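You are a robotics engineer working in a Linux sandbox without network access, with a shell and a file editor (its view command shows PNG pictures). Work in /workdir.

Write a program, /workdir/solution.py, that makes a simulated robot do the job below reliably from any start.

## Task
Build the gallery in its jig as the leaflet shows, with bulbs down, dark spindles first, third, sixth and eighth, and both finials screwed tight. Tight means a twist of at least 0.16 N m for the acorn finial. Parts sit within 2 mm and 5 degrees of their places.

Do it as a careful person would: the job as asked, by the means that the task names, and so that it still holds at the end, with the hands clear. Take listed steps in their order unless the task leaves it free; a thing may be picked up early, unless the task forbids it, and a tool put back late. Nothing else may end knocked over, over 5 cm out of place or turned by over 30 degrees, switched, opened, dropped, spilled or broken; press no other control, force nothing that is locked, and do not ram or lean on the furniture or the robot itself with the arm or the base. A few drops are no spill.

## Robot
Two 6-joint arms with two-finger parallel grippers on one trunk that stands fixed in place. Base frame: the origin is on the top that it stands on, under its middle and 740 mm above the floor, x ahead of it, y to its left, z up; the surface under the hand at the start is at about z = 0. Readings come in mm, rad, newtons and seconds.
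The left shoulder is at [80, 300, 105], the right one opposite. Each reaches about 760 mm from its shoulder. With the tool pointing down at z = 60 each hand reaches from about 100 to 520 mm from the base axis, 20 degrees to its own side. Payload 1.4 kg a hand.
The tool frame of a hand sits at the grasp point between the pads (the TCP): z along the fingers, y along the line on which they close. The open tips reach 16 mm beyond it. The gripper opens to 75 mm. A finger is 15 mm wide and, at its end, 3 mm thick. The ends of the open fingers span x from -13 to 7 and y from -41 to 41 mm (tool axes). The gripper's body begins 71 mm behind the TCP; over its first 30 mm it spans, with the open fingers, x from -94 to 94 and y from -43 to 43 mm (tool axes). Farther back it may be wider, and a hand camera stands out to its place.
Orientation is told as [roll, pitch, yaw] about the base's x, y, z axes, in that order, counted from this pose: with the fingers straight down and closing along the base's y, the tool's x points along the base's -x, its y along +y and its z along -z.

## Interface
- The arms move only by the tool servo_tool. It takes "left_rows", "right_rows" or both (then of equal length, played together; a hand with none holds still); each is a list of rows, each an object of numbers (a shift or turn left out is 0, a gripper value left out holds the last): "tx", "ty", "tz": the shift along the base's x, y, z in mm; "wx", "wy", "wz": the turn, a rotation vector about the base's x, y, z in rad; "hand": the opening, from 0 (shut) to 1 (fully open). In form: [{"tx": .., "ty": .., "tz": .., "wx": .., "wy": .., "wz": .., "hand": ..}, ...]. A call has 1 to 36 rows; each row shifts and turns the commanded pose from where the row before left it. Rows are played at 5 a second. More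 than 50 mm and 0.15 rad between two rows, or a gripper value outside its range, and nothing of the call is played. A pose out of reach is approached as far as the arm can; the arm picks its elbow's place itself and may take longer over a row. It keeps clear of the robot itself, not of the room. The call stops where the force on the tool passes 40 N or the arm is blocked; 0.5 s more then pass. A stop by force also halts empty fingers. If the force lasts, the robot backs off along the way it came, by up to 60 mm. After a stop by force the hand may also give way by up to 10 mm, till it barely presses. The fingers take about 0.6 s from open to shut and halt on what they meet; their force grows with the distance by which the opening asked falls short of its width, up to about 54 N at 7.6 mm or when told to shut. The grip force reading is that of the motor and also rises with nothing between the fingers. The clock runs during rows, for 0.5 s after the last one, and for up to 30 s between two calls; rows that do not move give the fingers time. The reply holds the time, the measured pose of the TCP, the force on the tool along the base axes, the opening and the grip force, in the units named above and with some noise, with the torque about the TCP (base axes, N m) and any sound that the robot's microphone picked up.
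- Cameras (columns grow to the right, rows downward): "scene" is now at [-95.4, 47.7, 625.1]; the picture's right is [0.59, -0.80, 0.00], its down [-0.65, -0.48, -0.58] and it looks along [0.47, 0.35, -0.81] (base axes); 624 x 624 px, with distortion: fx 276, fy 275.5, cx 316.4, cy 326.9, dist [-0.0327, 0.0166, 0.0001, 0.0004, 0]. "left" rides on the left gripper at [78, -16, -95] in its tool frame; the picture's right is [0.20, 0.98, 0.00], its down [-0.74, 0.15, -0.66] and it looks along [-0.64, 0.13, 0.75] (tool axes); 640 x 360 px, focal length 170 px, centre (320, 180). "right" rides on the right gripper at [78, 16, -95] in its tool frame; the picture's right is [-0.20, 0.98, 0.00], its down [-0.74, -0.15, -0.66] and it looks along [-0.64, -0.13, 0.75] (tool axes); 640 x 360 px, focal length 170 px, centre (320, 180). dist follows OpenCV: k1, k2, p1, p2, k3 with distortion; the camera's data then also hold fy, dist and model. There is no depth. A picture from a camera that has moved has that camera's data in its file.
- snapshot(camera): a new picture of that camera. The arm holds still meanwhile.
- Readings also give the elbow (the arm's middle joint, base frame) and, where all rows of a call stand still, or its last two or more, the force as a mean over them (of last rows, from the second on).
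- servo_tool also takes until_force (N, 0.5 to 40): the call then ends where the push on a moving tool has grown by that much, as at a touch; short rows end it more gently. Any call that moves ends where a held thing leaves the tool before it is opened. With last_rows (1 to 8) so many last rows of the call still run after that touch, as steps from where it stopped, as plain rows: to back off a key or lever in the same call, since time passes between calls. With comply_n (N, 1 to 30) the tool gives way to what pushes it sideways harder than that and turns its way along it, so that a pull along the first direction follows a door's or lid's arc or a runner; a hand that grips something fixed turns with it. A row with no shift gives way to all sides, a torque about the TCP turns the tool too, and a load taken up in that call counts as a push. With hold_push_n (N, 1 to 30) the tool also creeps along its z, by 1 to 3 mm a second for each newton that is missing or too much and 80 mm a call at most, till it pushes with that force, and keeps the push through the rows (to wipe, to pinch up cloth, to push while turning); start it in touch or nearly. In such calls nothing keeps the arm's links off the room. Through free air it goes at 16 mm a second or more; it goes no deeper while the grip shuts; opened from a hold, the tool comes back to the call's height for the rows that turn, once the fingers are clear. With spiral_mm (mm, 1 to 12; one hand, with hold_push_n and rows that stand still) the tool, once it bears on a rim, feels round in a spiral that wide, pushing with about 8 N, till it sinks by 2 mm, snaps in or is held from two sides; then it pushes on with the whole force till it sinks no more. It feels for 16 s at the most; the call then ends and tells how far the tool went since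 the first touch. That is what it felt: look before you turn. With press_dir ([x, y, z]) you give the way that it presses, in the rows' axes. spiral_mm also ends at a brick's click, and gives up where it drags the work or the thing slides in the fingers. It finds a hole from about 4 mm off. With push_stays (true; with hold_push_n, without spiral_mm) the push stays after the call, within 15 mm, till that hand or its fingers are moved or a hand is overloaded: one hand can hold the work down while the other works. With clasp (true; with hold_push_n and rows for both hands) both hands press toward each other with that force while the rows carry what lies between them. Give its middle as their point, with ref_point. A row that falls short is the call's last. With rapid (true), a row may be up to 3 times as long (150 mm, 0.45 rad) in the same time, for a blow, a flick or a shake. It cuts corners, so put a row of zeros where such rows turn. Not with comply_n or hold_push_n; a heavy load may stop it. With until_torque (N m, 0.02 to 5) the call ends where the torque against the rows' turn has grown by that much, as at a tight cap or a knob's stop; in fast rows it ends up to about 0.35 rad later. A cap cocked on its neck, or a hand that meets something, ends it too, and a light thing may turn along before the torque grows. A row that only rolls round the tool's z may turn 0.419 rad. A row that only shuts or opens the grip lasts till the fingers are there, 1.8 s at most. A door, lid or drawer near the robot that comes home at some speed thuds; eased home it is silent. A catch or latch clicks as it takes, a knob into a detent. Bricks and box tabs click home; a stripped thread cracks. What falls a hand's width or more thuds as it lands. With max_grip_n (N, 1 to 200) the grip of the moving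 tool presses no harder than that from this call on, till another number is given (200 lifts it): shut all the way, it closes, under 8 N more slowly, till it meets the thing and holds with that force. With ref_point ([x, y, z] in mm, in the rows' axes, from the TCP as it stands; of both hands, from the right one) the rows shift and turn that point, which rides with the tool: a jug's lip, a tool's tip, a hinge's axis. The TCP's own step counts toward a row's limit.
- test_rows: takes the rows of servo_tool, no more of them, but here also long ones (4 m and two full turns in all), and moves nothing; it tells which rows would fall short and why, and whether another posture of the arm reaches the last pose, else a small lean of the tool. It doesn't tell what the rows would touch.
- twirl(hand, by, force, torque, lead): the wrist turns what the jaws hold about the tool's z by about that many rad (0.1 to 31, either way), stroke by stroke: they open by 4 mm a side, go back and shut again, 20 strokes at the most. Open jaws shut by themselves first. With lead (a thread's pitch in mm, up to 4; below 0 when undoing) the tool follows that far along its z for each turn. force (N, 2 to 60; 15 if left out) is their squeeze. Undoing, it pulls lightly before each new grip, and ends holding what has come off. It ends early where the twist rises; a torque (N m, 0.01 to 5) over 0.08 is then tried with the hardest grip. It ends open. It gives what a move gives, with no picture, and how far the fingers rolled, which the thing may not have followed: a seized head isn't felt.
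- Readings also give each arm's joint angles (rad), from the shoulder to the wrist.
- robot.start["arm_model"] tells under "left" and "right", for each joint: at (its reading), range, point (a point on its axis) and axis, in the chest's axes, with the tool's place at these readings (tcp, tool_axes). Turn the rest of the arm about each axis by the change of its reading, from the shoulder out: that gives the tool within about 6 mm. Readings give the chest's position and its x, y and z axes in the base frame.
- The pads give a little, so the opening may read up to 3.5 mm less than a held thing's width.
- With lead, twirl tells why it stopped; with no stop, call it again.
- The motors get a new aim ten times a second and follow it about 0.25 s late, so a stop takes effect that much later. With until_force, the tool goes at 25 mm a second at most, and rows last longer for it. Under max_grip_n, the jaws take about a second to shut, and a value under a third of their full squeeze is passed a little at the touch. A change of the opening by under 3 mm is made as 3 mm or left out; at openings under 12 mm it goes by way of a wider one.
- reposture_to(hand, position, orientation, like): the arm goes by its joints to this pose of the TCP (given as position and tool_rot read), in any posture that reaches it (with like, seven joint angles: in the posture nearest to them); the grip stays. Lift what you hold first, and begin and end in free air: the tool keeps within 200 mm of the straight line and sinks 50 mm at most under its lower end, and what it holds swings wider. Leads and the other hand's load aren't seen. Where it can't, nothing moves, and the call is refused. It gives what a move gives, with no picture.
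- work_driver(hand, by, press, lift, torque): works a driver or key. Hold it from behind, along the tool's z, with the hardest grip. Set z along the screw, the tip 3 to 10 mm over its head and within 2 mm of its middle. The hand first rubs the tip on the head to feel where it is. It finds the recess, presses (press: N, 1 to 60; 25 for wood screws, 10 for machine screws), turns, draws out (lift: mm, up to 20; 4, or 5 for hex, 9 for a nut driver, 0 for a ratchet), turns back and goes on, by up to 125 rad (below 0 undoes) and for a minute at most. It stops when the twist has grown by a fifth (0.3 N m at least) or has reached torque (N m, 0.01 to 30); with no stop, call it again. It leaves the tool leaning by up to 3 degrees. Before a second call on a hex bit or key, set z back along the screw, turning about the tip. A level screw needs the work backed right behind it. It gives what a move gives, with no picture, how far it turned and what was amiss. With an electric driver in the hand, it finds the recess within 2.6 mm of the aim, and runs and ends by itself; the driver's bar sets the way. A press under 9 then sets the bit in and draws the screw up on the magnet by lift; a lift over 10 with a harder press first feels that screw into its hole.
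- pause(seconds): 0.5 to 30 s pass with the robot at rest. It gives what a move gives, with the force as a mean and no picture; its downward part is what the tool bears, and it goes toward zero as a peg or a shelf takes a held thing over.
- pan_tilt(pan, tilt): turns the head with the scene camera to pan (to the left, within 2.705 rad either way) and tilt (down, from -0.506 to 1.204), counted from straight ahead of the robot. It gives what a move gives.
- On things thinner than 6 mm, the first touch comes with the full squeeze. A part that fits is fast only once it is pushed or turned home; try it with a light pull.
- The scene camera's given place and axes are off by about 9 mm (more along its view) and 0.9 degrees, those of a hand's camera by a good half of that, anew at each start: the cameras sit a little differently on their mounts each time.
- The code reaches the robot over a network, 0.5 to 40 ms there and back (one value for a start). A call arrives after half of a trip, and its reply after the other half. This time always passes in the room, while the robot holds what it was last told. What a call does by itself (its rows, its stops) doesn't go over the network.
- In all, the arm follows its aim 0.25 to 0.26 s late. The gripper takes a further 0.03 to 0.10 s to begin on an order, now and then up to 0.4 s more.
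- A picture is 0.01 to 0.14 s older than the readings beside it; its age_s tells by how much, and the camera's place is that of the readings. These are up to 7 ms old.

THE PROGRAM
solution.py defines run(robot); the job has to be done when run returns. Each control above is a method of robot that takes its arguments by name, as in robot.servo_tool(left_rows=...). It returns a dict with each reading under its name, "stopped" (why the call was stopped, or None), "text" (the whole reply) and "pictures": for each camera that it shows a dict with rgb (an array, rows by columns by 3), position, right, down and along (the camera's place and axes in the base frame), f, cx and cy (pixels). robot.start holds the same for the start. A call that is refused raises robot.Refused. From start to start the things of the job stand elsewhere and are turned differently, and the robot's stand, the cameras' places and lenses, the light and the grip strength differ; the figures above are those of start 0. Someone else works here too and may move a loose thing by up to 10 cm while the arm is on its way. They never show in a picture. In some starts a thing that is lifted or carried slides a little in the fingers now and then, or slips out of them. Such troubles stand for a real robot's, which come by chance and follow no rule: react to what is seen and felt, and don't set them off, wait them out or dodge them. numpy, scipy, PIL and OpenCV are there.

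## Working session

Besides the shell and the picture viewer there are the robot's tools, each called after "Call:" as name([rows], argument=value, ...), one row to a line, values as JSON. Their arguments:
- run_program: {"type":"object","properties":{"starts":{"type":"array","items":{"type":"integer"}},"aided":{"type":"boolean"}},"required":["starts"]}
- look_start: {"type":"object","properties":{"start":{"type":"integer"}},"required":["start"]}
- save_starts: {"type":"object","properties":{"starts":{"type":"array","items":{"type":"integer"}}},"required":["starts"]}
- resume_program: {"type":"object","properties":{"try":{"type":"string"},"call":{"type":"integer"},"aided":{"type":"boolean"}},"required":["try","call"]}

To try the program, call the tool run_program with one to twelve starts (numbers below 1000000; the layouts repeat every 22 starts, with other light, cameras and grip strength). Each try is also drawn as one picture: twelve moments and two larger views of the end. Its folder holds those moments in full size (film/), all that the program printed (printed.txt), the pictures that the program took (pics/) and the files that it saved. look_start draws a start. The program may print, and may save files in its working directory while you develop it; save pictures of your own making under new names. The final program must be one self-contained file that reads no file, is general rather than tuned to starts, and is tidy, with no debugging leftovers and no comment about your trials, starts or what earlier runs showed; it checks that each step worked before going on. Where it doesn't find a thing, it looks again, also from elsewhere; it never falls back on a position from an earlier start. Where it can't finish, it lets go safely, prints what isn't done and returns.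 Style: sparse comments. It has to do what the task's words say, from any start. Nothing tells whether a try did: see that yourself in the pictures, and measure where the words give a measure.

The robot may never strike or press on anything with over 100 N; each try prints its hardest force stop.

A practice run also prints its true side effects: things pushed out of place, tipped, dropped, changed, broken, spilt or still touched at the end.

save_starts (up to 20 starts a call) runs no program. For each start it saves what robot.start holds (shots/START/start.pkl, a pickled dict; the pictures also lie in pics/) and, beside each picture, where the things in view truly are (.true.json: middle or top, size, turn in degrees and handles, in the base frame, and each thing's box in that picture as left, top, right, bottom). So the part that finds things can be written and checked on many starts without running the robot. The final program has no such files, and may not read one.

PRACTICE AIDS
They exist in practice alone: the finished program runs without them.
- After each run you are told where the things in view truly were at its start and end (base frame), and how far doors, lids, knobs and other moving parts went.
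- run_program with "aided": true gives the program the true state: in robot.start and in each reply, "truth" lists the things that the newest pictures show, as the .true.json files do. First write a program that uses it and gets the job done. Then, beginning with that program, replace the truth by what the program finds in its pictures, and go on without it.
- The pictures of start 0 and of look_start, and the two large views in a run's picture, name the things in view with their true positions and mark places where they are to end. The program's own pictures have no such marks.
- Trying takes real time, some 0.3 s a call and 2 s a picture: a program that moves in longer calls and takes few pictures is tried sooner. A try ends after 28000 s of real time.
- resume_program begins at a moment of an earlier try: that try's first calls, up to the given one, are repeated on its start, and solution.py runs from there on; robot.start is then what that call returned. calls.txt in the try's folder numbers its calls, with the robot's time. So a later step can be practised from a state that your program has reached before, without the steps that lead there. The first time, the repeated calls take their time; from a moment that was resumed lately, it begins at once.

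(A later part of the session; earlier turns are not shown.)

```bash
cd /workdir; cat src/i_hands.py
```

```text
# ---------------------------------------------------------------- taking and fitting

HOVER, FLEX, FAINT, HANGING = 14, 0.8, 0.55, 10


class Seat:
    """A place on a thing or on the table. What is put there first meets it by entry higher up, at the touch points."""

    def __init__(self, on, local, entry=0.0, touch=(0,)):
        self.on, self.local, self.entry, self.touch = on, local, entry, np.outer(touch, X)

    @property
    def T(self):
        return self.local if self.on is None else self.on.T @ self.local

    def over(self, arm, S, height, aside=0.0):
        """The tool's pose that has the held thing, turned by S, so high over this seat."""
        T = shifted(self.T @ S, Z * height + aside)
        return arm.eased(T @ inv(arm.held.T), T[:3, 3])

    def misfit(self, thing):
        """How far a thing is beside and above this seat, and by how much it leans."""
        here = inv(self.T) @ thing.place
        points = carry(here, self.touch * np.sign(here[0, 0])) - self.touch
        return norm(points[:, :2]).max(), points[:, 2].max(), lean(here)

    def holds(self, thing):
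        known = thing.T is not None and (self.on is None or self.on.T is not None)
        return known and thing.arm is None and np.less(self.misfit(thing), (3.5, 2.5, 0.08)).all()


def rise_over(thing, H):
    """How far the fingers have to rise from the grasp H to clear the thing."""
    near = carry(thing.place, thing.shape.cloud)
    near = near[norm((near - H[:3, 3])[:, :2]) < 50]
    return (near[:, 2].max() - carry(H, FINGER_TIP)[:, 2].min() + 8) / approach(H)[2]


def to_take(arm, room, thing, grip):
    """The cost of taking a thing with this grip, and the symmetry that goes with it. None where it can't be done."""
    poses = thing.T @ SYMMETRIES[thing.kind] @ grip.T
    rise = max(rise_over(thing, poses[poses[:, 2, 2].argmin()]), thing.sunk + HOVER)
    found = stance_for(arm, room, poses, grip.width + WIDE, (0, min(rise / 2, 15), rise))
    return found and (found[0], SYMMETRIES[thing.kind][found[1]])


def to_fit(arm, room, kind, seat, grasp, width):
    """The same for putting a thing into a seat."""
    top = seat.entry + HOVER
    found = stance_for(arm, room, seat.T @ TURNS[kind] @ grasp, width + AJAR, (0, 15, top / 2, top), seat.T[:3, 3] + Z * seat.entry)
    return found and (found[0], TURNS[kind][found[1]])


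def cheapest(options, count=1):
    return dict(sorted(options.items(), key=lambda item: item[1][0])[:count])


class Hands(Scout):
    """Takes things and puts them into their seats."""

    def takes(self, thing, ways, stand_in=None):
        """Those of the ways (arm, grip) in which a thing can be taken, with the cost added."""
        rooms = {arm: self.room(arm, thing, more=[stand_in or thing]) for arm in self.arms}
        found = {(arm, grip): to_take(arm, rooms[arm], stand_in or thing, grip) for arm, grip in ways}
        return {way: (ways[way][0] + take[0], take[1]) for way, take in found.items() if take}

    def fits(self, thing, seat, ways):
        rooms = {arm: self.room(arm, thing) for arm in self.arms}
        found = {(arm, grip): to_fit(arm, rooms[arm], thing.kind, seat, grip.T, grip.width) for arm, grip in ways}
        return {way: (ways[way][0] + fit[0], ways[way][1]) for way, fit in found.items() if fit}

    def stops(self, thing):
        """Free places where a thing can be put down for a while."""
        known, kind = self.known(thing), thing.kind
        room, spots, ring = self.room(self.active, thing), [], spokes(12)
        for arm, bearing, radius in product(self.arms, np.arange(-1.2, 1.7, 0.15), (260, 310, 360, 410)):
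            spot = base_of(arm.side) + turn(Z * bearing * arm.side)[:, 0] * radius
            patch = spot + np.vstack([ring * 25, ring * 50])
            heights = level(known, patch)
            if np.ptp(heights) == 0 and heights[0] < JIG_TOP and on_table(spot + ring * 90).all():
                spot[2] = heights[0]
                free = min(room.clearance(spot + ring * r + Z * r * 0.6, 0, r * 0.55) / r for r in (12, 30, 60, 100, 150))
                spots.append((abs(radius - 330) / 400 + norm(spot - thing.middle) / 1500 - 4 * free, spot))
        chosen = []
        for _, spot in sorted(spots, key=lambda s: s[0]):
            if len(chosen) < 5 and all(norm(spot - other) > 90 for other in chosen):
                chosen.append(spot)
        rests = [(rest, 12 if lean(rest) > 0.8 else 1) for rest in RESTS[kind][kind == 'spindle':2]] if kind in SMALL else [(pose(), 12)]
        seats = [Seat(None, flat(*spot, 2 * np.pi * k / count) @ rest) for spot in chosen for rest, count in rests for k in range(count)]
        if kind == 'spindle':
            seats += [seat for stand in known if stand.kind == 'stand' for seat in rack(stand)]
        return [seat for seat in seats if room.clearance(carry(shifted(seat.T, Z * (seat.entry + 6)), thing.shape.cloud)) > 4]

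    def plan(self, thing, seat, tried):
        """Arm, grip, symmetry and where to go: to the seat, or else to a stop where the thing can be taken anew."""
        def price(arm, grip):
            shunned = sum(2 * np.exp(-3 * abs(grip.tilt - g.tilt)) for a, g in tried[1:] if a is arm)
            return grip.cost + 1.5 * (arm is not self.active) + shunned

        ways = {way: (price(*way), None) for way in product(self.arms, GRIPS[thing.kind])}
        for limit in (1.5, np.inf):
            takes = self.takes(thing, {way: known for way, known in ways.items() if known[0] < limit})
            options = [(cost, *way, S, seat) for way, (cost, S) in self.fits(thing, seat, takes).items()]
            if any(option[0] < 4 for option in options):
                break
        if takes and not any(option[0] < 10 for option in options):
            takes, onward = cheapest(takes, 10), cheapest(self.fits(thing, seat, ways), 24)
            for stop in self.stops(thing):
                for way, (cost, S) in cheapest(self.fits(thing, stop, takes)).items():
                    stand_in = Thing(thing.kind)
                    stand_in.T = stop.T
                    rest = min([again for again, _ in self.takes(thing, onward, stand_in).values()], default=50)
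                    options.append((0.5 * cost + rest + 3, *way, S, stop))
        if not options:
            raise Trouble(f'there is no grasp for the {thing.kind}')
        return min(options, key=lambda option: option[0])[1:]

    def confirm(self, arm, thing):
        """Looks whether a thing is still where it is believed to be."""
        base = thing.base
        if base is thing and thing.kind not in LEVELS:
            self.world.loosen(thing, doubt(1.5, 0, 0, 0.005))
        self.look(arm)
        if base.kind in LEVELS and not self.shown(base):
            self.trace(base)
            raise Trouble(f'the {base.kind} had been moved')
        if thing.kind in GRIPS and arm.held is None and thing.match < GONE:
            here, width = arm.tool, arm.width
            if not self.verify(arm, thing):
                raise Trouble(f'the {thing.kind} is not where it was')
            self.travel(arm, here, width)

    def verify(self, arm, thing):
        """Looks at a thing from up to three sides. One that is not there counts as lost."""
        sights = []
        for aside in (0, -0.9, 0.9):
            if self.peek(arm, thing.middle, [aside], 110 if thing.kind in SMALL else 190):
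                sights.append((thing.match, thing.share))
                if thing.match > 0.7:
                    return True
        if rating(sights) < GONE and sum(share for _, share in sights) > 0.2:
            thing.lose()
            thing.blanks += (thing.last_seen,)
        return thing.T is not None

    def take(self, arm, thing, grip, S):
        def over(height):
            H = thing.T @ S @ grip.T
            H = shifted(H, approach(H) * height)
            return arm.eased(H, H[:3, 3])

        rise = rise_over(thing, over(0))
        headroom = carry(thing.T, thing.shape.cloud)[:, 2].max() + 25 - over(rise)[2, 3]
        if headroom > 30:
            self.travel(arm, arm.true(raised(arm.aim(over(rise)), arm.side, headroom))[0], grip.width + WIDE)
            self.confirm(arm, thing)
        self.travel(arm, over(rise), grip.width + WIDE)
        self.confirm(arm, thing)
        if norm(gap(arm.tool, over(rise))[:3]) > 2.5:
            arm.go(over(rise))
        arm.steer(over(4), step=10)
        self.confirm(arm, thing)
        arm.settle(over(0))
        ideal, before, lift = inv(grip.T), arm.tool, max(thing.sunk + HOVER, 20)
        arm.grip(0)
        if not grip.feels(arm.width):
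            arm.grip(grip.width + WIDE)
            arm.go(over(rise))
            self.verify(arm, thing)
            raise Trouble(f'the fingers have missed the {thing.kind}')
        T = nudged(ideal, gap(ideal, inv(before) @ thing.T @ S) * [1, 0, 1, 0, 1, 0])
        self.world.put(thing, T, np.diag(np.array([0.7, 0.4, 0.6, 0.01, 0.012, 0.01]) ** 2), arm=arm)
        arm.held, arm.hold, thing.sunk = thing, grip, 0
        H = shifted(arm.tool, Z * lift)
        arm.go(arm.eased(H, H[:3, 3]), step=8)

    def slacken(self, thing, slide, pivot):
        """Allows for a held thing having slid downward and pivoted between the pads."""
        M, down = lever(thing.T[:3, 3] - Z * 9), thing.arm.tool[2, :3] * [1, 0, 1]
        cov = np.diag(np.array([0.1 + slide / 6, 0.03, 0.1 + slide / 6, 0.002, 0.003 + pivot, 0.002]) ** 2)
        cov[:3, :3] += np.outer(down, down) * slide ** 2
        self.world.loosen(thing, M @ cov @ M.T)

    def regard(self, arm):
        """Looks at the thing in the hand. Returns whether it has shifted there."""
        world, thing, view = self.world, arm.held, arm.snapshot()
        before, trials = world.remember(), []
        for slide, pivot, handicap in ((0, 0, 0), (4, 0, 0.13), (0, 0.15, 0.16), (8, 0.3, 0.2)):
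            if not trials or max(trial[0] for trial in trials) < 0.75:
                world.recall(before)
                self.slacken(thing, slide, pivot)
                self.study(view)
                trials.append((thing.match - handicap, handicap > 0, world.remember()))
        _, shifted_in_hand, memory = max(trials, key=lambda trial: trial[0])
        world.recall(memory)
        return shifted_in_hand

    def fit(self, arm, seat):
        """Brings the held thing to a seat, feels it in, presses it home and lets go."""
        thing, grip, bias = arm.held, arm.hold, 0.0

        def over(height, aside=0.0):
            return seat.over(arm, S, height + bias, aside)

        def height():
            return carry(thing.place, thing.shape.middle)[2] - carry(seat.T, thing.shape.middle)[2] - bias

        def press(to, aside):
            """Goes down to a height; where it lags, it pushes harder and makes up for the wrist's give."""
            T, push = over(to, aside), arm.allowance
            for _ in range(3):
                arm.go(nudged(T, push), step=2.5)
                if not max(to + 1.4, 1) < height() < max(to + 3.8, HANGING) or arm.force[2] > 7:
                    break
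                push = push + gap(arm.tool, T) * [1, 1, 0, 1, 1, 1] - [0, 0, 2.5, 0, 0, 0]
            return height() - to

        def line_up(rim, aside):
            for above in (3, 2, 1.8, 1.7, 1.6, 1.5):
                arm.steer(over(rim + above, aside))
                beside = carry(thing.place, seat.touch) - carry(seat.T @ S, seat.touch) - aside
                if above < 3 and norm(beside[:, :2]).max() < 0.6:
                    break

        for _ in range(3):
            found = to_fit(arm, self.room(arm), thing.kind, seat, inv(thing.T), grip.width)
            if not found:
                raise Trouble(f'the {thing.kind} is held badly')
            S = found[1]
            self.travel(arm, over(seat.entry + HOVER))
            if not self.regard(arm):
                break
        if seat.on is not None and not self.shown(seat.on.base):
            self.confirm(arm, seat.on)
        if 0 < seat.entry < 5:
            # So shallow an entry can only be told from a touch on the rim beside it.
            aside = unit(arm.tool[:3, 1] * [1, 1, 0]) * 6.5
            arm.steer(over(seat.entry + 4.5, aside), step=5)
            bias = np.clip(press(seat.entry - 4, aside) - 4 + FLEX, -2, 4)
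            arm.go(over(seat.entry + 8, aside), step=5)
        aside = np.zeros(3)
        for attempt in range(12 if seat.entry else 0):
            aside = spiral(attempt - 1) * 0.55
            arm.steer(over(seat.entry + 4.5, aside), step=5)
            self.regard(arm)
            line_up(seat.entry, aside)
            if press(seat.entry - 4, aside) < 1.4:
                break
            self.slacken(thing, max(abs(height() + FLEX - seat.entry) - 1, 0), 0.02 * (thing.kind != 'finial'))
            arm.go(over(seat.entry + 8, aside), step=5)
            if thing.match < FAINT:
                raise Trouble(f'the {thing.kind} is held badly')
        else:
            if seat.entry:
                arm.go(over(seat.entry + HOVER), step=5)
                raise Trouble(f'the {thing.kind} does not go in')
            arm.steer(over(3), step=5)
        snags, home = 0, -3.5 if seat.entry else -1.5
        while snags < 2 + seat.entry / 8:
            goal = max(height() - 6, home)
            short = press(goal, aside)
            if (goal == home or snags) and height() < 1 + min(snags, 3):
                break
            if short > 2.5:
                snags, ledge = snags + 1, height()
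                press(ledge + 2, aside)
                self.slacken(thing, 0, 0.03)
                self.regard(arm)
                aside = spiral(snags - 1) * 0.5
                if ledge > HANGING:
                    line_up(ledge + FLEX, aside)
        left = height()
        press(max(left + 1.5, -0.5), aside)
        self.let_go(arm, seat, S, left)

    def let_go(self, arm, seat, S, left):
        thing, H = arm.held, arm.tool
        H, arm.held = shifted(H, approach(H) * rise_over(thing, H)), None
        tilt, yaw = (0.02, 1e-4) if thing.kind in SMALL else (0.004, 0.004)
        cov = doubt(0.5, 1.5 + np.clip(left, 0, HANGING) / 2, tilt, yaw) if seat.entry else resting(thing.shape, seat.T, 2)
        self.world.put(thing, seat.T @ S, cov, on=seat.on)
        thing.sunk = seat.entry
        arm.grip(arm.hold.width + AJAR)
        arm.go(arm.eased(H, H[:3, 3]), step=10)
        self.look(arm)
        if not seat.entry:
            thing.lose()
        elif left > HANGING:
            self.seek_over(thing, seat, left)
        elif not (thing.match > SEEN and seat.holds(thing)):
            self.verify(arm, thing)

    def seek_over(self, thing, seat, highest):
        """Looks whether a thing that came free so high over a seat has slid home, or hangs on its way there."""
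        world, small = self.world, thing.kind in SMALL

        def hang(height):
            loose = min(height, 5) / thing.shape.radius / 2
            world.put(thing, shifted(seat.T, Z * height), doubt(0.6, 2, 0.01 + loose, 1e-4 if small else 0.004), on=seat.on)
            thing.sunk = seat.entry - height

        hang(highest)
        views = self.peek(self.active, thing.middle - Z * highest / 2, (-0.9, 0, 0.9), 130 if small else 190)
        thing.lose()
        trials = [(SEEN, world.remember())]
        for height in np.linspace(0, highest, int(highest / 5 + 1.5)):
            hang(height)
            score = rating(sight for view in views for sight in world.review(view, [thing]).values())
            if height == 0 or seat.misfit(thing)[1] > 4:
                trials.append((score - 0.05 * (height > 0), world.remember()))
            world.recall(trials[0][1])
        world.recall(max(trials, key=lambda trial: trial[0])[1])

    def recover(self, thing, seat):
        """Finds a lost thing: at its seat if it was lost there, else on the table."""
        off = thing.last_seen - carry(seat.T, thing.shape.middle)
        if norm(off[:2]) < 15:
            self.seek_over(thing, seat, np.clip(off[2], 0, seat.entry))
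        if thing.T is None:
            self.locate(thing)

    def set_down(self, arm):
        """Puts the held thing down at the best stop to which there is a way."""
        thing, room = arm.held, self.room(arm)
        fits = {stop: to_fit(arm, room, thing.kind, stop, inv(thing.T), arm.hold.width) for stop in self.stops(thing)}
        for stop, (_, S) in cheapest({stop: (fit[0] + 3 * lean(stop.T), fit[1]) for stop, fit in fits.items() if fit}, 12).items():
            if self.try_travel(arm, stop.over(arm, S, stop.entry + HOVER)):
                return self.fit(arm, stop)
        raise Trouble(f'there is no place to put the {thing.kind} down')

    def install(self, thing, seat):
        """Brings a thing into its seat, in as many goes as it takes."""
        setbacks, tried = [], []
        for _ in range(20):
            if seat.holds(thing):
                return
            try:
                if thing.T is None:
                    self.recover(thing, seat)
                elif thing.arm is None:
                    arm, grip, S, target = self.plan(thing, seat, tried)
                    tried.append((arm, grip))
                    self.use(arm)
                    self.take(arm, thing, grip, S)
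                    self.fit(arm, target)
                elif len(setbacks) % 2 and thing.match > FAINT:
                    self.fit(thing.arm, seat)
                else:
                    self.set_down(thing.arm)
            except Trouble as trouble:
                setbacks.append(str(trouble))
                if setbacks.count(str(trouble)) > 5:
                    raise
                print(f'Trying again: {trouble}.')
        raise Trouble(f'the {thing.kind} does not get into its place')


def spiral(k):
    return turn(Z * k * 2.4)[:, 0] * np.sqrt(k + 1) * (k > 0)


def rack(stand):
    return [Seat(stand, flat(x, y, RACK_TOP - TENON), TENON) for x, y in RACK_HOLES]
```

```bash
cd /workdir; cat src/d_world.py src/h_scout.py
```

```text
# ---------------------------------------------------------------- what is known of arms and things

SEEN = 0.6


def doubt(xy, z, tilt, yaw):
    return np.diag(np.array([xy, xy, z, tilt, tilt, yaw]) ** 2)


class Thing:
    """A part. T is its pose in the base frame, or in the tool frame of the arm that holds it."""
    cargo = ()  # while it is sought: what sits on it, and where
    blanks = ()  # where it was looked for in vain

    def __init__(self, kind):
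        self.kind, self.shape, self.T = kind, SHAPES[kind], None
        self.arm = self.index = self.on = self.last_seen = None
        self.match = self.share = self.sunk = 0

    def correct(self, d):
        if self.T is not None:
            self.T = nudged(self.T, d)

    @property
    def place(self):
        return self.T if self.arm is None else self.arm.tool @ self.T

    @property
    def middle(self):
        return carry(self.place, self.shape.middle)

    @property
    def pile(self):
        """This thing and those under it."""
        return [self] + ([] if self.on is None else self.on.pile)

    @property
    def base(self):
        return self.pile[-1]

    def lose(self):
        self.last_seen, self.T, self.arm, self.on, self.sunk = self.middle, None, None, None, 0


class Body:
    """How an arm truly stands for its readings: base, zeros, sag, play, slack, camera mount and drift."""
    BASE, ZERO, SAG, PLAY, SLACK, MOUNT, DRIFT = (slice(k, k + 6) for k in range(0, 42, 6))
    SLACK_SIZE = 0.002

    def __init__(self, side):
        self.side, self.mount, self.q, self.sense = side, pose(), np.zeros(6), np.zeros(6)
        self.index, self.errors = None, np.zeros(42)
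        self.errors[self.SAG] = [0, 0.0007, 0.0014, 0.003, 0.015, 0.01]

    def prior(self):
        free = float(self.side < 0)
        return np.diag(np.r_[8 * free + 0.01, 8 * free + 0.01, 4, 0.012, 0.02, 1e-5, 0.03 * free + 1e-5, [0.025] * 5,
                             1e-5, 0.0005, 0.0008, 0.003, 0.012, 0.015, 0.002, [0.0007] * 5, [self.SLACK_SIZE] * 6,
                             3.5, 3.5, 3.5, 0.007, 0.007, 0.007, [0] * 6] ** 2)

    def correct(self, d):
        self.errors = self.errors + d

    def stand(self):
        """The true pose of the frame in which the arm is read."""
        origin = base_of(self.side)
        return nudged(pose(origin), self.errors[self.BASE] + self.errors[self.DRIFT]) @ pose(-origin)

    def offsets(self, load):
        e = self.errors
        return e[self.ZERO] + e[self.SAG] * load + e[self.PLAY] * self.sense + e[self.SLACK]

    def true(self, q):
        """The tool's true pose at these readings, and its twist by the errors."""
        load = gravity(*chain(q + self.errors[self.ZERO], self.side))
        T, points, axes = chain(q + self.offsets(load), self.side)
        J = np.vstack([np.cross(axes, T[:3, 3] - points).T, axes.T])
        by_base = lever(T[:3, 3] - base_of(self.side))
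        return self.stand() @ T, np.hstack([by_base, J, J * load, J * self.sense, J, np.zeros((6, 6)), by_base])

    @property
    def tool(self):
        return self.true(self.q)[0]

    def camera(self):
        T, J = self.true(self.q)
        C = T @ nudged(self.mount, self.errors[self.MOUNT])
        J = lever(C[:3, 3] - T[:3, 3]) @ J
        J[:, self.MOUNT] = both(T[:3, :3])
        return C, J

    def aim(self, T):
        """The readings at which the tool truly stands at T."""
        q = joints(inv(self.stand()) @ T, self.side)
        return q - self.offsets(gravity(*chain(q, self.side)))


class World:
    """A Kalman filter over the arms' errors and the things' poses, fed with the edges in the hands' pictures."""

    def __init__(self):
        self.cov, self.owners = np.zeros((0, 0)), []
        self.rng = np.random.default_rng(0)

    @property
    def things(self):
        """The things whose place is known."""
        return [owner for owner in self.owners if isinstance(owner, Thing) and owner.T is not None]

    def enlist(self, owner, cov=np.zeros((6, 6))):
        n = len(self.cov)
        owner.index = slice(n, n + len(cov))
        self.cov = np.pad(self.cov, (0, len(cov)))
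        self.cov[owner.index, owner.index] = cov
        self.owners.append(owner)
        return owner

    def remember(self):
        return self.cov.copy(), [dict(vars(owner)) for owner in self.owners]

    def recall(self, memory):
        self.cov = memory[0].copy()
        for owner, state in zip(self.owners, memory[1]):
            vars(owner).update(state)

    def put(self, thing, T, cov, arm=None, on=None):
        """Gives a thing a new pose, uncertain by cov and by as much as the thing that it sits on."""
        thing.T, thing.arm, thing.on, i = T, arm, on, thing.index
        J = np.zeros((6, len(self.cov)))
        if on is not None:
            J[:, on.index] = lever(T[:3, 3] - on.T[:3, 3])
        rows = J @ self.cov
        self.cov[i], self.cov[:, i] = rows, rows.T
        self.cov[i, i] = rows @ J.T + cov

    def loosen(self, thing, cov):
        """Allows for a thing having moved, with all that sits on it."""
        J = np.zeros((len(self.cov), 6))
        for other in self.things:
            if thing in other.pile:
                J[other.index] = lever(other.T[:3, 3] - thing.T[:3, 3])
        self.cov += J @ cov @ J.T

    def fade(self, arm, keep):
        """An arm's slack is drawn anew as it moves, and so is the drift that a wrist bent far aside may have."""
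        passing, bent = np.r_[Body.SLACK, Body.DRIFT], max(abs(arm.q[4] - np.pi / 2) - 0.65, 0)
        keep, size = np.repeat([keep, 1 - (1 - keep) ** 2], 6), np.repeat([Body.SLACK_SIZE, 9 * bent, 0], [6, 3, 3])
        arm.errors, i = arm.errors.copy(), arm.index.start + passing
        arm.errors[passing] *= keep
        self.cov[i] *= keep[:, None]
        self.cov[:, i] *= keep
        self.cov[i, i] += (1 - keep ** 2) * size ** 2

    def correct(self, d):
        for owner in self.owners:
            owner.correct(d[owner.index])

    def sighting(self, view, thing):
        """A thing's edges (for None the fingers'), their flow, and its twist before the camera by the errors."""
        arm = view.arm
        view.T, by_camera = arm.camera()
        tool, by_tool = arm.true(arm.q)
        J = np.zeros((6, len(self.cov)))
        if thing is None:
            T, edges = tool, Edges.of_fingers(view, tool, arm.width)
            J[:, arm.index] = by_tool
        else:
            T = thing.place
            others = [(t.shape, t.place) for t in self.things if t is not thing]
            edges = Edges.of(view, thing.shape, T, others + [(t.shape, T @ local) for t, local in thing.cargo])
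            J[:, thing.index] = np.eye(6) if thing.arm is None else both(tool[:3, :3])
            if thing.arm is not None:
                J[:, arm.index] = lever(T[:3, 3] - tool[:3, 3]) @ by_tool
        J[:, arm.index] -= lever(T[:3, 3] - view.eye) @ by_camera
        return edges, view.flow(edges.points, T[:3, 3]), J

    def solve(self, cov, facts, done):
        """The correction still due after the one done, and the new covariance."""
        info = sum(J.T @ H @ J for J, H, g in facts)
        cov = np.linalg.solve(np.eye(len(cov)) + cov @ info, cov)
        cov = (cov + cov.T) / 2
        return cov @ (sum(J.T @ g for J, H, g in facts) + info @ done) - done, cov

    def polish(self, view, targets, cov, done, reaches):
        """Iterated update from the nearest edges. Returns the correction, the covariance and each target's match."""
        after, matches = cov, {}
        for most in reaches:
            seen = []
            for target in targets:
                edges, flow, J = self.sighting(view, target)
                if len(edges) >= 10:
                    rows = (edges.normal[..., None] * flow).sum(1)
                    reach = np.clip(1.3 + 2 * np.sqrt(dot(rows @ (J @ after @ J.T), rows)), 1.5, most)
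                    seen.append((target, edges, J, rows, *view.seek(edges, reach), reach))
            if not seen:
                break
            step = np.zeros(len(cov))
            for k in range(4):
                facts = [(J, *evidence(edges, rows, offset, strength, offset - rows @ (J @ step), reach * (0.5 + 0.5 ** k)))
                         for _, edges, J, rows, offset, strength, reach in seen]
                step, after = self.solve(cov, facts, done)
            self.correct(step)
            done = done + step
            matches = {target: agreement(edges, strength, offset - rows @ (J @ step))
                       for target, edges, J, rows, offset, strength, _ in seen}
        return done, after, matches

    def absorb(self, view, targets):
        """Takes in what a picture shows of the targets. Returns for each one in view its match and the share in view."""
        arm = view.arm
        blur = np.sqrt(np.diag(self.cov)[arm.index][Body.MOUNT][:3].max())
        view.T = arm.camera()[0]
        view.cover([carry(arm.tool, hull) for hull in arm.hulls()], 2 + int(blur * 1.5))
        sizes = {t: len(self.sighting(view, t)[0]) for t in targets}
        done, cov, matches, good = np.zeros(len(self.cov)), self.cov, {}, []
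        for target in sorted((t for t in targets if sizes[t] >= 10), key=lambda t: (t is not None, -sizes[t])):
            edges, flow, J = self.sighting(view, target)
            if len(edges) < 10:
                continue
            C, start = J @ cov @ J.T, np.zeros(len(cov))
            if ((flow @ C) * flow).sum((1, 2)).mean() > 1.5 ** 2:
                start = cov @ J.T @ np.linalg.solve(C + 1e-12 * np.eye(6), view.hunt(edges, flow, C, self.rng))
                self.correct(start)
            step, after, match = self.polish(view, [target], cov, start, (3, 2))
            matches[target] = match.get(target, 0)
            if matches[target] > (0.72 if start.any() else SEEN):
                good.append(target)
                done, cov = done + step, after
            else:
                self.correct(-step)
        done, self.cov, final = self.polish(view, good, self.cov, done, (1.6, 1.6))
        matches.update(final)
        view.T = arm.camera()[0]
        return {t: (match, sizes[t] / t.shape.count) for t, match in matches.items() if t is not None}

    def review(self, view, targets):
        """Absorbs an earlier picture."""
        arm = view.arm
        now = arm.q, arm.sense, arm.width
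        arm.q, arm.sense, arm.width = view.state
        self.fade(arm, 0)
        seen = self.absorb(view, targets)
        arm.q, arm.sense, arm.width = now
        self.fade(arm, 0)
        return seen


# ---------------------------------------------------------------- looking about

# Bearing from straight ahead to the arm's own side, radius, height, tilt, roll, sway and opening.
SURVEY = {'left': [(0, 280, 210, 0.35, 0, 0, 75), (-0.9, 300, 210, 0.35, -0.7, 0, 30), (-0.7, 300, 210, 0.35, 1.2, -0.3, 75),
                   (-0.1, 320, 210, 0.4, -1.3, 0.3, 50), (0.2, 230, 290, 0.8, -0.3, 0, 75), (0.6, 300, 210, 0.35, -1.2, 0, 50),
                   (0.7, 380, 200, 0.42, 0.4, 0, 30), (0.9, 200, 200, 0.3, 0, 0, 75), (1.3, 380, 200, 0.42, 0.2, 0, 75),
                   (1.7, 330, 210, 0.35, -1.1, 0.3, 50)],
          'right': [(0, 280, 210, 0.35, 0, 0, 75), (-0.9, 300, 210, 0.35, -0.7, 0, 30), (-0.7, 300, 210, 0.35, 1.2, -0.3, 75),
                    (-0.4, 230, 290, 0.8, -0.3, 0, 75), (-0.1, 320, 210, 0.4, -1.3, 0.3, 50)]}
PARK = {'left': (1.0, 220, 220, 0.45, 0, 0), 'right': (0, 240, 450, 1.3, 0, 0)}
GONE, OLD_VIEWS = 0.45, 13


def stance(side, bearing, radius, z, tilt, roll, sway):
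    R = turn(Z * bearing * side)
    return pose(base_of(side) + R @ X * radius + Z * z, R @ turn(Y * -tilt) @ turn(X * sway * side) @ turn(Z * roll * side) @ DOWN)


def outlooks(arm, room, spot, aside, distance):
    """Free poses of a hand that points at a spot, or else beyond it, the best first."""
    bearing = heading(spot - base_of(arm.side))
    for beyond, more, share, tilt in product((0, 50, 100), (0, 50, 100), (1, 0.6, 0.3, 0), np.arange(0.25, 1.05, 0.1)):
        R, aim = turn(Z * (bearing + aside * share)) @ turn(Y * -tilt) @ DOWN, spot + turn(Z * bearing) @ X * beyond
        H = pose(aim - R[:, 2] * (more + max(distance, (110 - spot[2]) / np.cos(tilt))), R)
        if leeway(arm.aim(H)) > 0.06 and room.hand_clearance(H, arm.side, FULL_OPEN) > 20:
            yield H


def rating(sights):
    """The mean match over some sights."""
    match, share = np.array([*sights, (0, 0.05)]).T
    return match @ share / share.sum()


class Scout:
    """Moves the arms through free air and keeps track of where things are."""

    def __init__(self, robot):
        self.robot, self.world = robot, World()
        self.arms = [Arm(robot, self.world, name) for name in ('left', 'right')]
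        self.active = self.arms[0]

    def new(self, kind):
        return self.world.enlist(Thing(kind))

    def known(self, *but):
        return [t for t in self.world.things if t.arm is None and t not in but]

    def room(self, arm, *but, more=()):
        return Room([*self.known(*but), *more], [other for other in self.arms if other not in (arm, self.active)])

    def park(self, arm):
        self.travel(arm, stance(arm.side, *PARK[arm.name]))

    def use(self, arm):
        """Parks the other arm. An arm's first pictures tell how it truly stands."""
        if arm is not self.active:
            self.park(self.active)
            self.active = arm
        if not arm.ready:
            sights = [sight for view in self.sweep(arm) for sight in self.world.review(view, self.known() + [None]).values()]
            arm.ready = rating(sights) > SEEN

    def try_travel(self, arm, T, width=None):
        """Returns whether there was a free way to T."""
        goal, width = arm.aim(T), width if arm.held is None else None
        load = [] if arm.held is None else [carry(arm.held.T, arm.held.shape.cloud[::2])]
        legs = leeway(goal) > 0 and route(arm, self.room(arm), goal, {round(width or arm.width), round(arm.width)}, load)
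        for k, leg in enumerate(legs or []):
            if leg and not arm.follow(leg, 1 if 0 < k < len(legs) - 1 else 0.7, width=width if k == 1 else None):
                raise Trouble('the arm was stopped on its way')
        if legs:
            arm.relax()
        return bool(legs)

    def travel(self, arm, T, width=None):
        if not self.try_travel(arm, T, width):
            raise Trouble('there is no free way for the arm')

    def study(self, view):
        seen = self.world.absorb(view, self.world.things)
        for thing in self.world.things:
            thing.match, thing.share = seen.get(thing, (0, 0))
        return view

    def look(self, arm):
        return self.study(arm.snapshot())

    def shown(self, base):
        """Whether the last picture shows a thing, and what sits on it, where they are believed to be."""
        return rating((t.match, t.share) for t in self.known() if t.base is base) > GONE

    def glance(self, arm, base):
        """The same for a new picture, without learning from it: the same view over again tells nothing new."""
        memory = self.world.remember()
        self.look(arm)
        there = self.shown(base)
        self.world.recall(memory)
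        return there

    def sweep(self, arm):
        """Pictures of the whole table from high above it."""
        return [arm.snapshot() for *way, width in SURVEY[arm.name] if self.try_travel(arm, stance(arm.side, *way), width)]

    def peek(self, arm, spot, asides, distance=110):
        """Pictures of a spot from close by, each from as far to that side as the arm can go."""
        views = []
        for aside in asides:
            with suppress(Trouble):
                if any(self.try_travel(arm, H, FULL_OPEN) for H in outlooks(arm, self.room(arm), spot, aside, distance)):
                    views.append(self.look(arm))
        return views

    def pick_out(self, thing, views, wanted, ends=np.maximum):
        """Gives a thing the pose that fits the views best. Returns its match and share in each view."""
        world, thing.T = self.world, None
        for view in views:
            world.review(view, [])
            mask_known(view, self.known())
        before, tried, best = world.remember(), [], (0, world.remember(), {})
        for merit, T, cov in search(thing.kind, views, self.known(), wanted, world.rng, ends):
            middle = carry(T, thing.shape.middle)
            if len(tried) < 4 and all(norm(middle - other) > 10 or abs(T[:3, 2] @ axis) < 0.9 for other, axis in tried):
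                tried.append((middle, T[:3, 2]))
                world.put(thing, T, cov)
                sights = {view: sight for view in views for sight in world.review(view, [thing]).values()}
                score = rating(sights.values()) + 2 * merit
                if score > best[0] and abs(thing.middle[2] - middle[2]) < 6:
                    best = score, world.remember(), sights
                world.recall(before)
        world.recall(best[1])
        return best[2]

    def find(self, arm, thing, views, wanted=on_table):
        """Seeks a thing in the views, and makes sure of it from close by. The newest pictures join the views."""
        refused = [around(a, 25) for a, b in combinations(thing.blanks, 2) if norm(a - b) < 25]
        small = thing.kind in SMALL

        def left_over(points):
            return np.all([on_table(points), wanted(points), *(~near(points) for near in refused)], axis=0)

        for _ in range(4 if views else 0):
            sights = self.pick_out(thing, views, left_over)
            if thing.T is None or not small and rating(sights.values()) > 0.7:
                break
            spot, thing.T = thing.middle, None
            close = self.peek(arm, spot, (-0.8, 0, 0.8), 110 if small else 190)
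            views[OLD_VIEWS:] = close
            # A finial is nearly a ball: what lies beyond one of its ends must not decide which way it points.
            ends = np.minimum if thing.kind == 'finial' else np.maximum
            sights = self.pick_out(thing, views, around(spot, 35 if small else 70), ends)
            close = [view for view in close if view in sights]
            bonus = max(roundness(thing.shape, thing.T[None], close)[0], 0) - 0.12 if small and close else 0
            if rating(sorted(sights[view] for view in close)[-2:]) + bonus > SEEN:
                break
            thing.T = None
            refused.append(around(spot, 25))
        return thing.T is not None

    def find_from_above(self, things):
        """Finds large things with the head's camera."""
        view = View(self.robot.snapshot(camera='scene')['pictures']['scene'])
        for thing in things:
            for _, T, _ in search(thing.kind, [view], self.known(), on_table, self.world.rng)[:1]:
                self.world.put(thing, T, doubt(18, 0.2, 0.001, 0.025))

    def locate(self, thing):
        """Finds a thing anew: near where it was last seen, else farther about, else all over the table and with either arm."""
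        arm, spot = self.active, thing.last_seen
        if spot is not None:
            spot = np.r_[spot[:2], 20]
            views = self.peek(arm, spot, (-1, -0.3, 0.3, 1), 190)
            if self.find(arm, thing, views, around(spot, 170)):
                return
            ring = spot + 190 * spokes(8)
            views = views[:4] + [view for point in ring[on_table(ring)] for view in self.peek(arm, point, [0], 150)]
            if self.find(arm, thing, views, around(spot, 330)):
                return
        for arm in (arm, *(other for other in self.arms if other is not arm and arm.held is None), arm):
            self.use(arm)
            if self.find(arm, thing, self.sweep(arm)):
                return
        raise Trouble(f'the {thing.kind} is not to be found')

    def trace(self, base):
        """Finds a jig or a stand anew, with all that sits on it."""
        world, old = self.world, base.T
        base.cargo = [(t, inv(old) @ t.T) for t in self.known(base) if t.base is base]
        base.lose()
        for rider, _ in base.cargo:
            rider.T = None
        try:
            self.locate(base)
        finally:
            if base.T is None:
                base.T = old
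            if base.T[:3, 0] @ old[:3, 0] < 0:
                base.T = base.T @ flat(0, 0, 0, np.pi)
            for rider, local in base.cargo:
                world.put(rider, base.T @ local, doubt(0.7, 0.3, 0.01, 0.005), on=rider.on)
            base.cargo = ()
```

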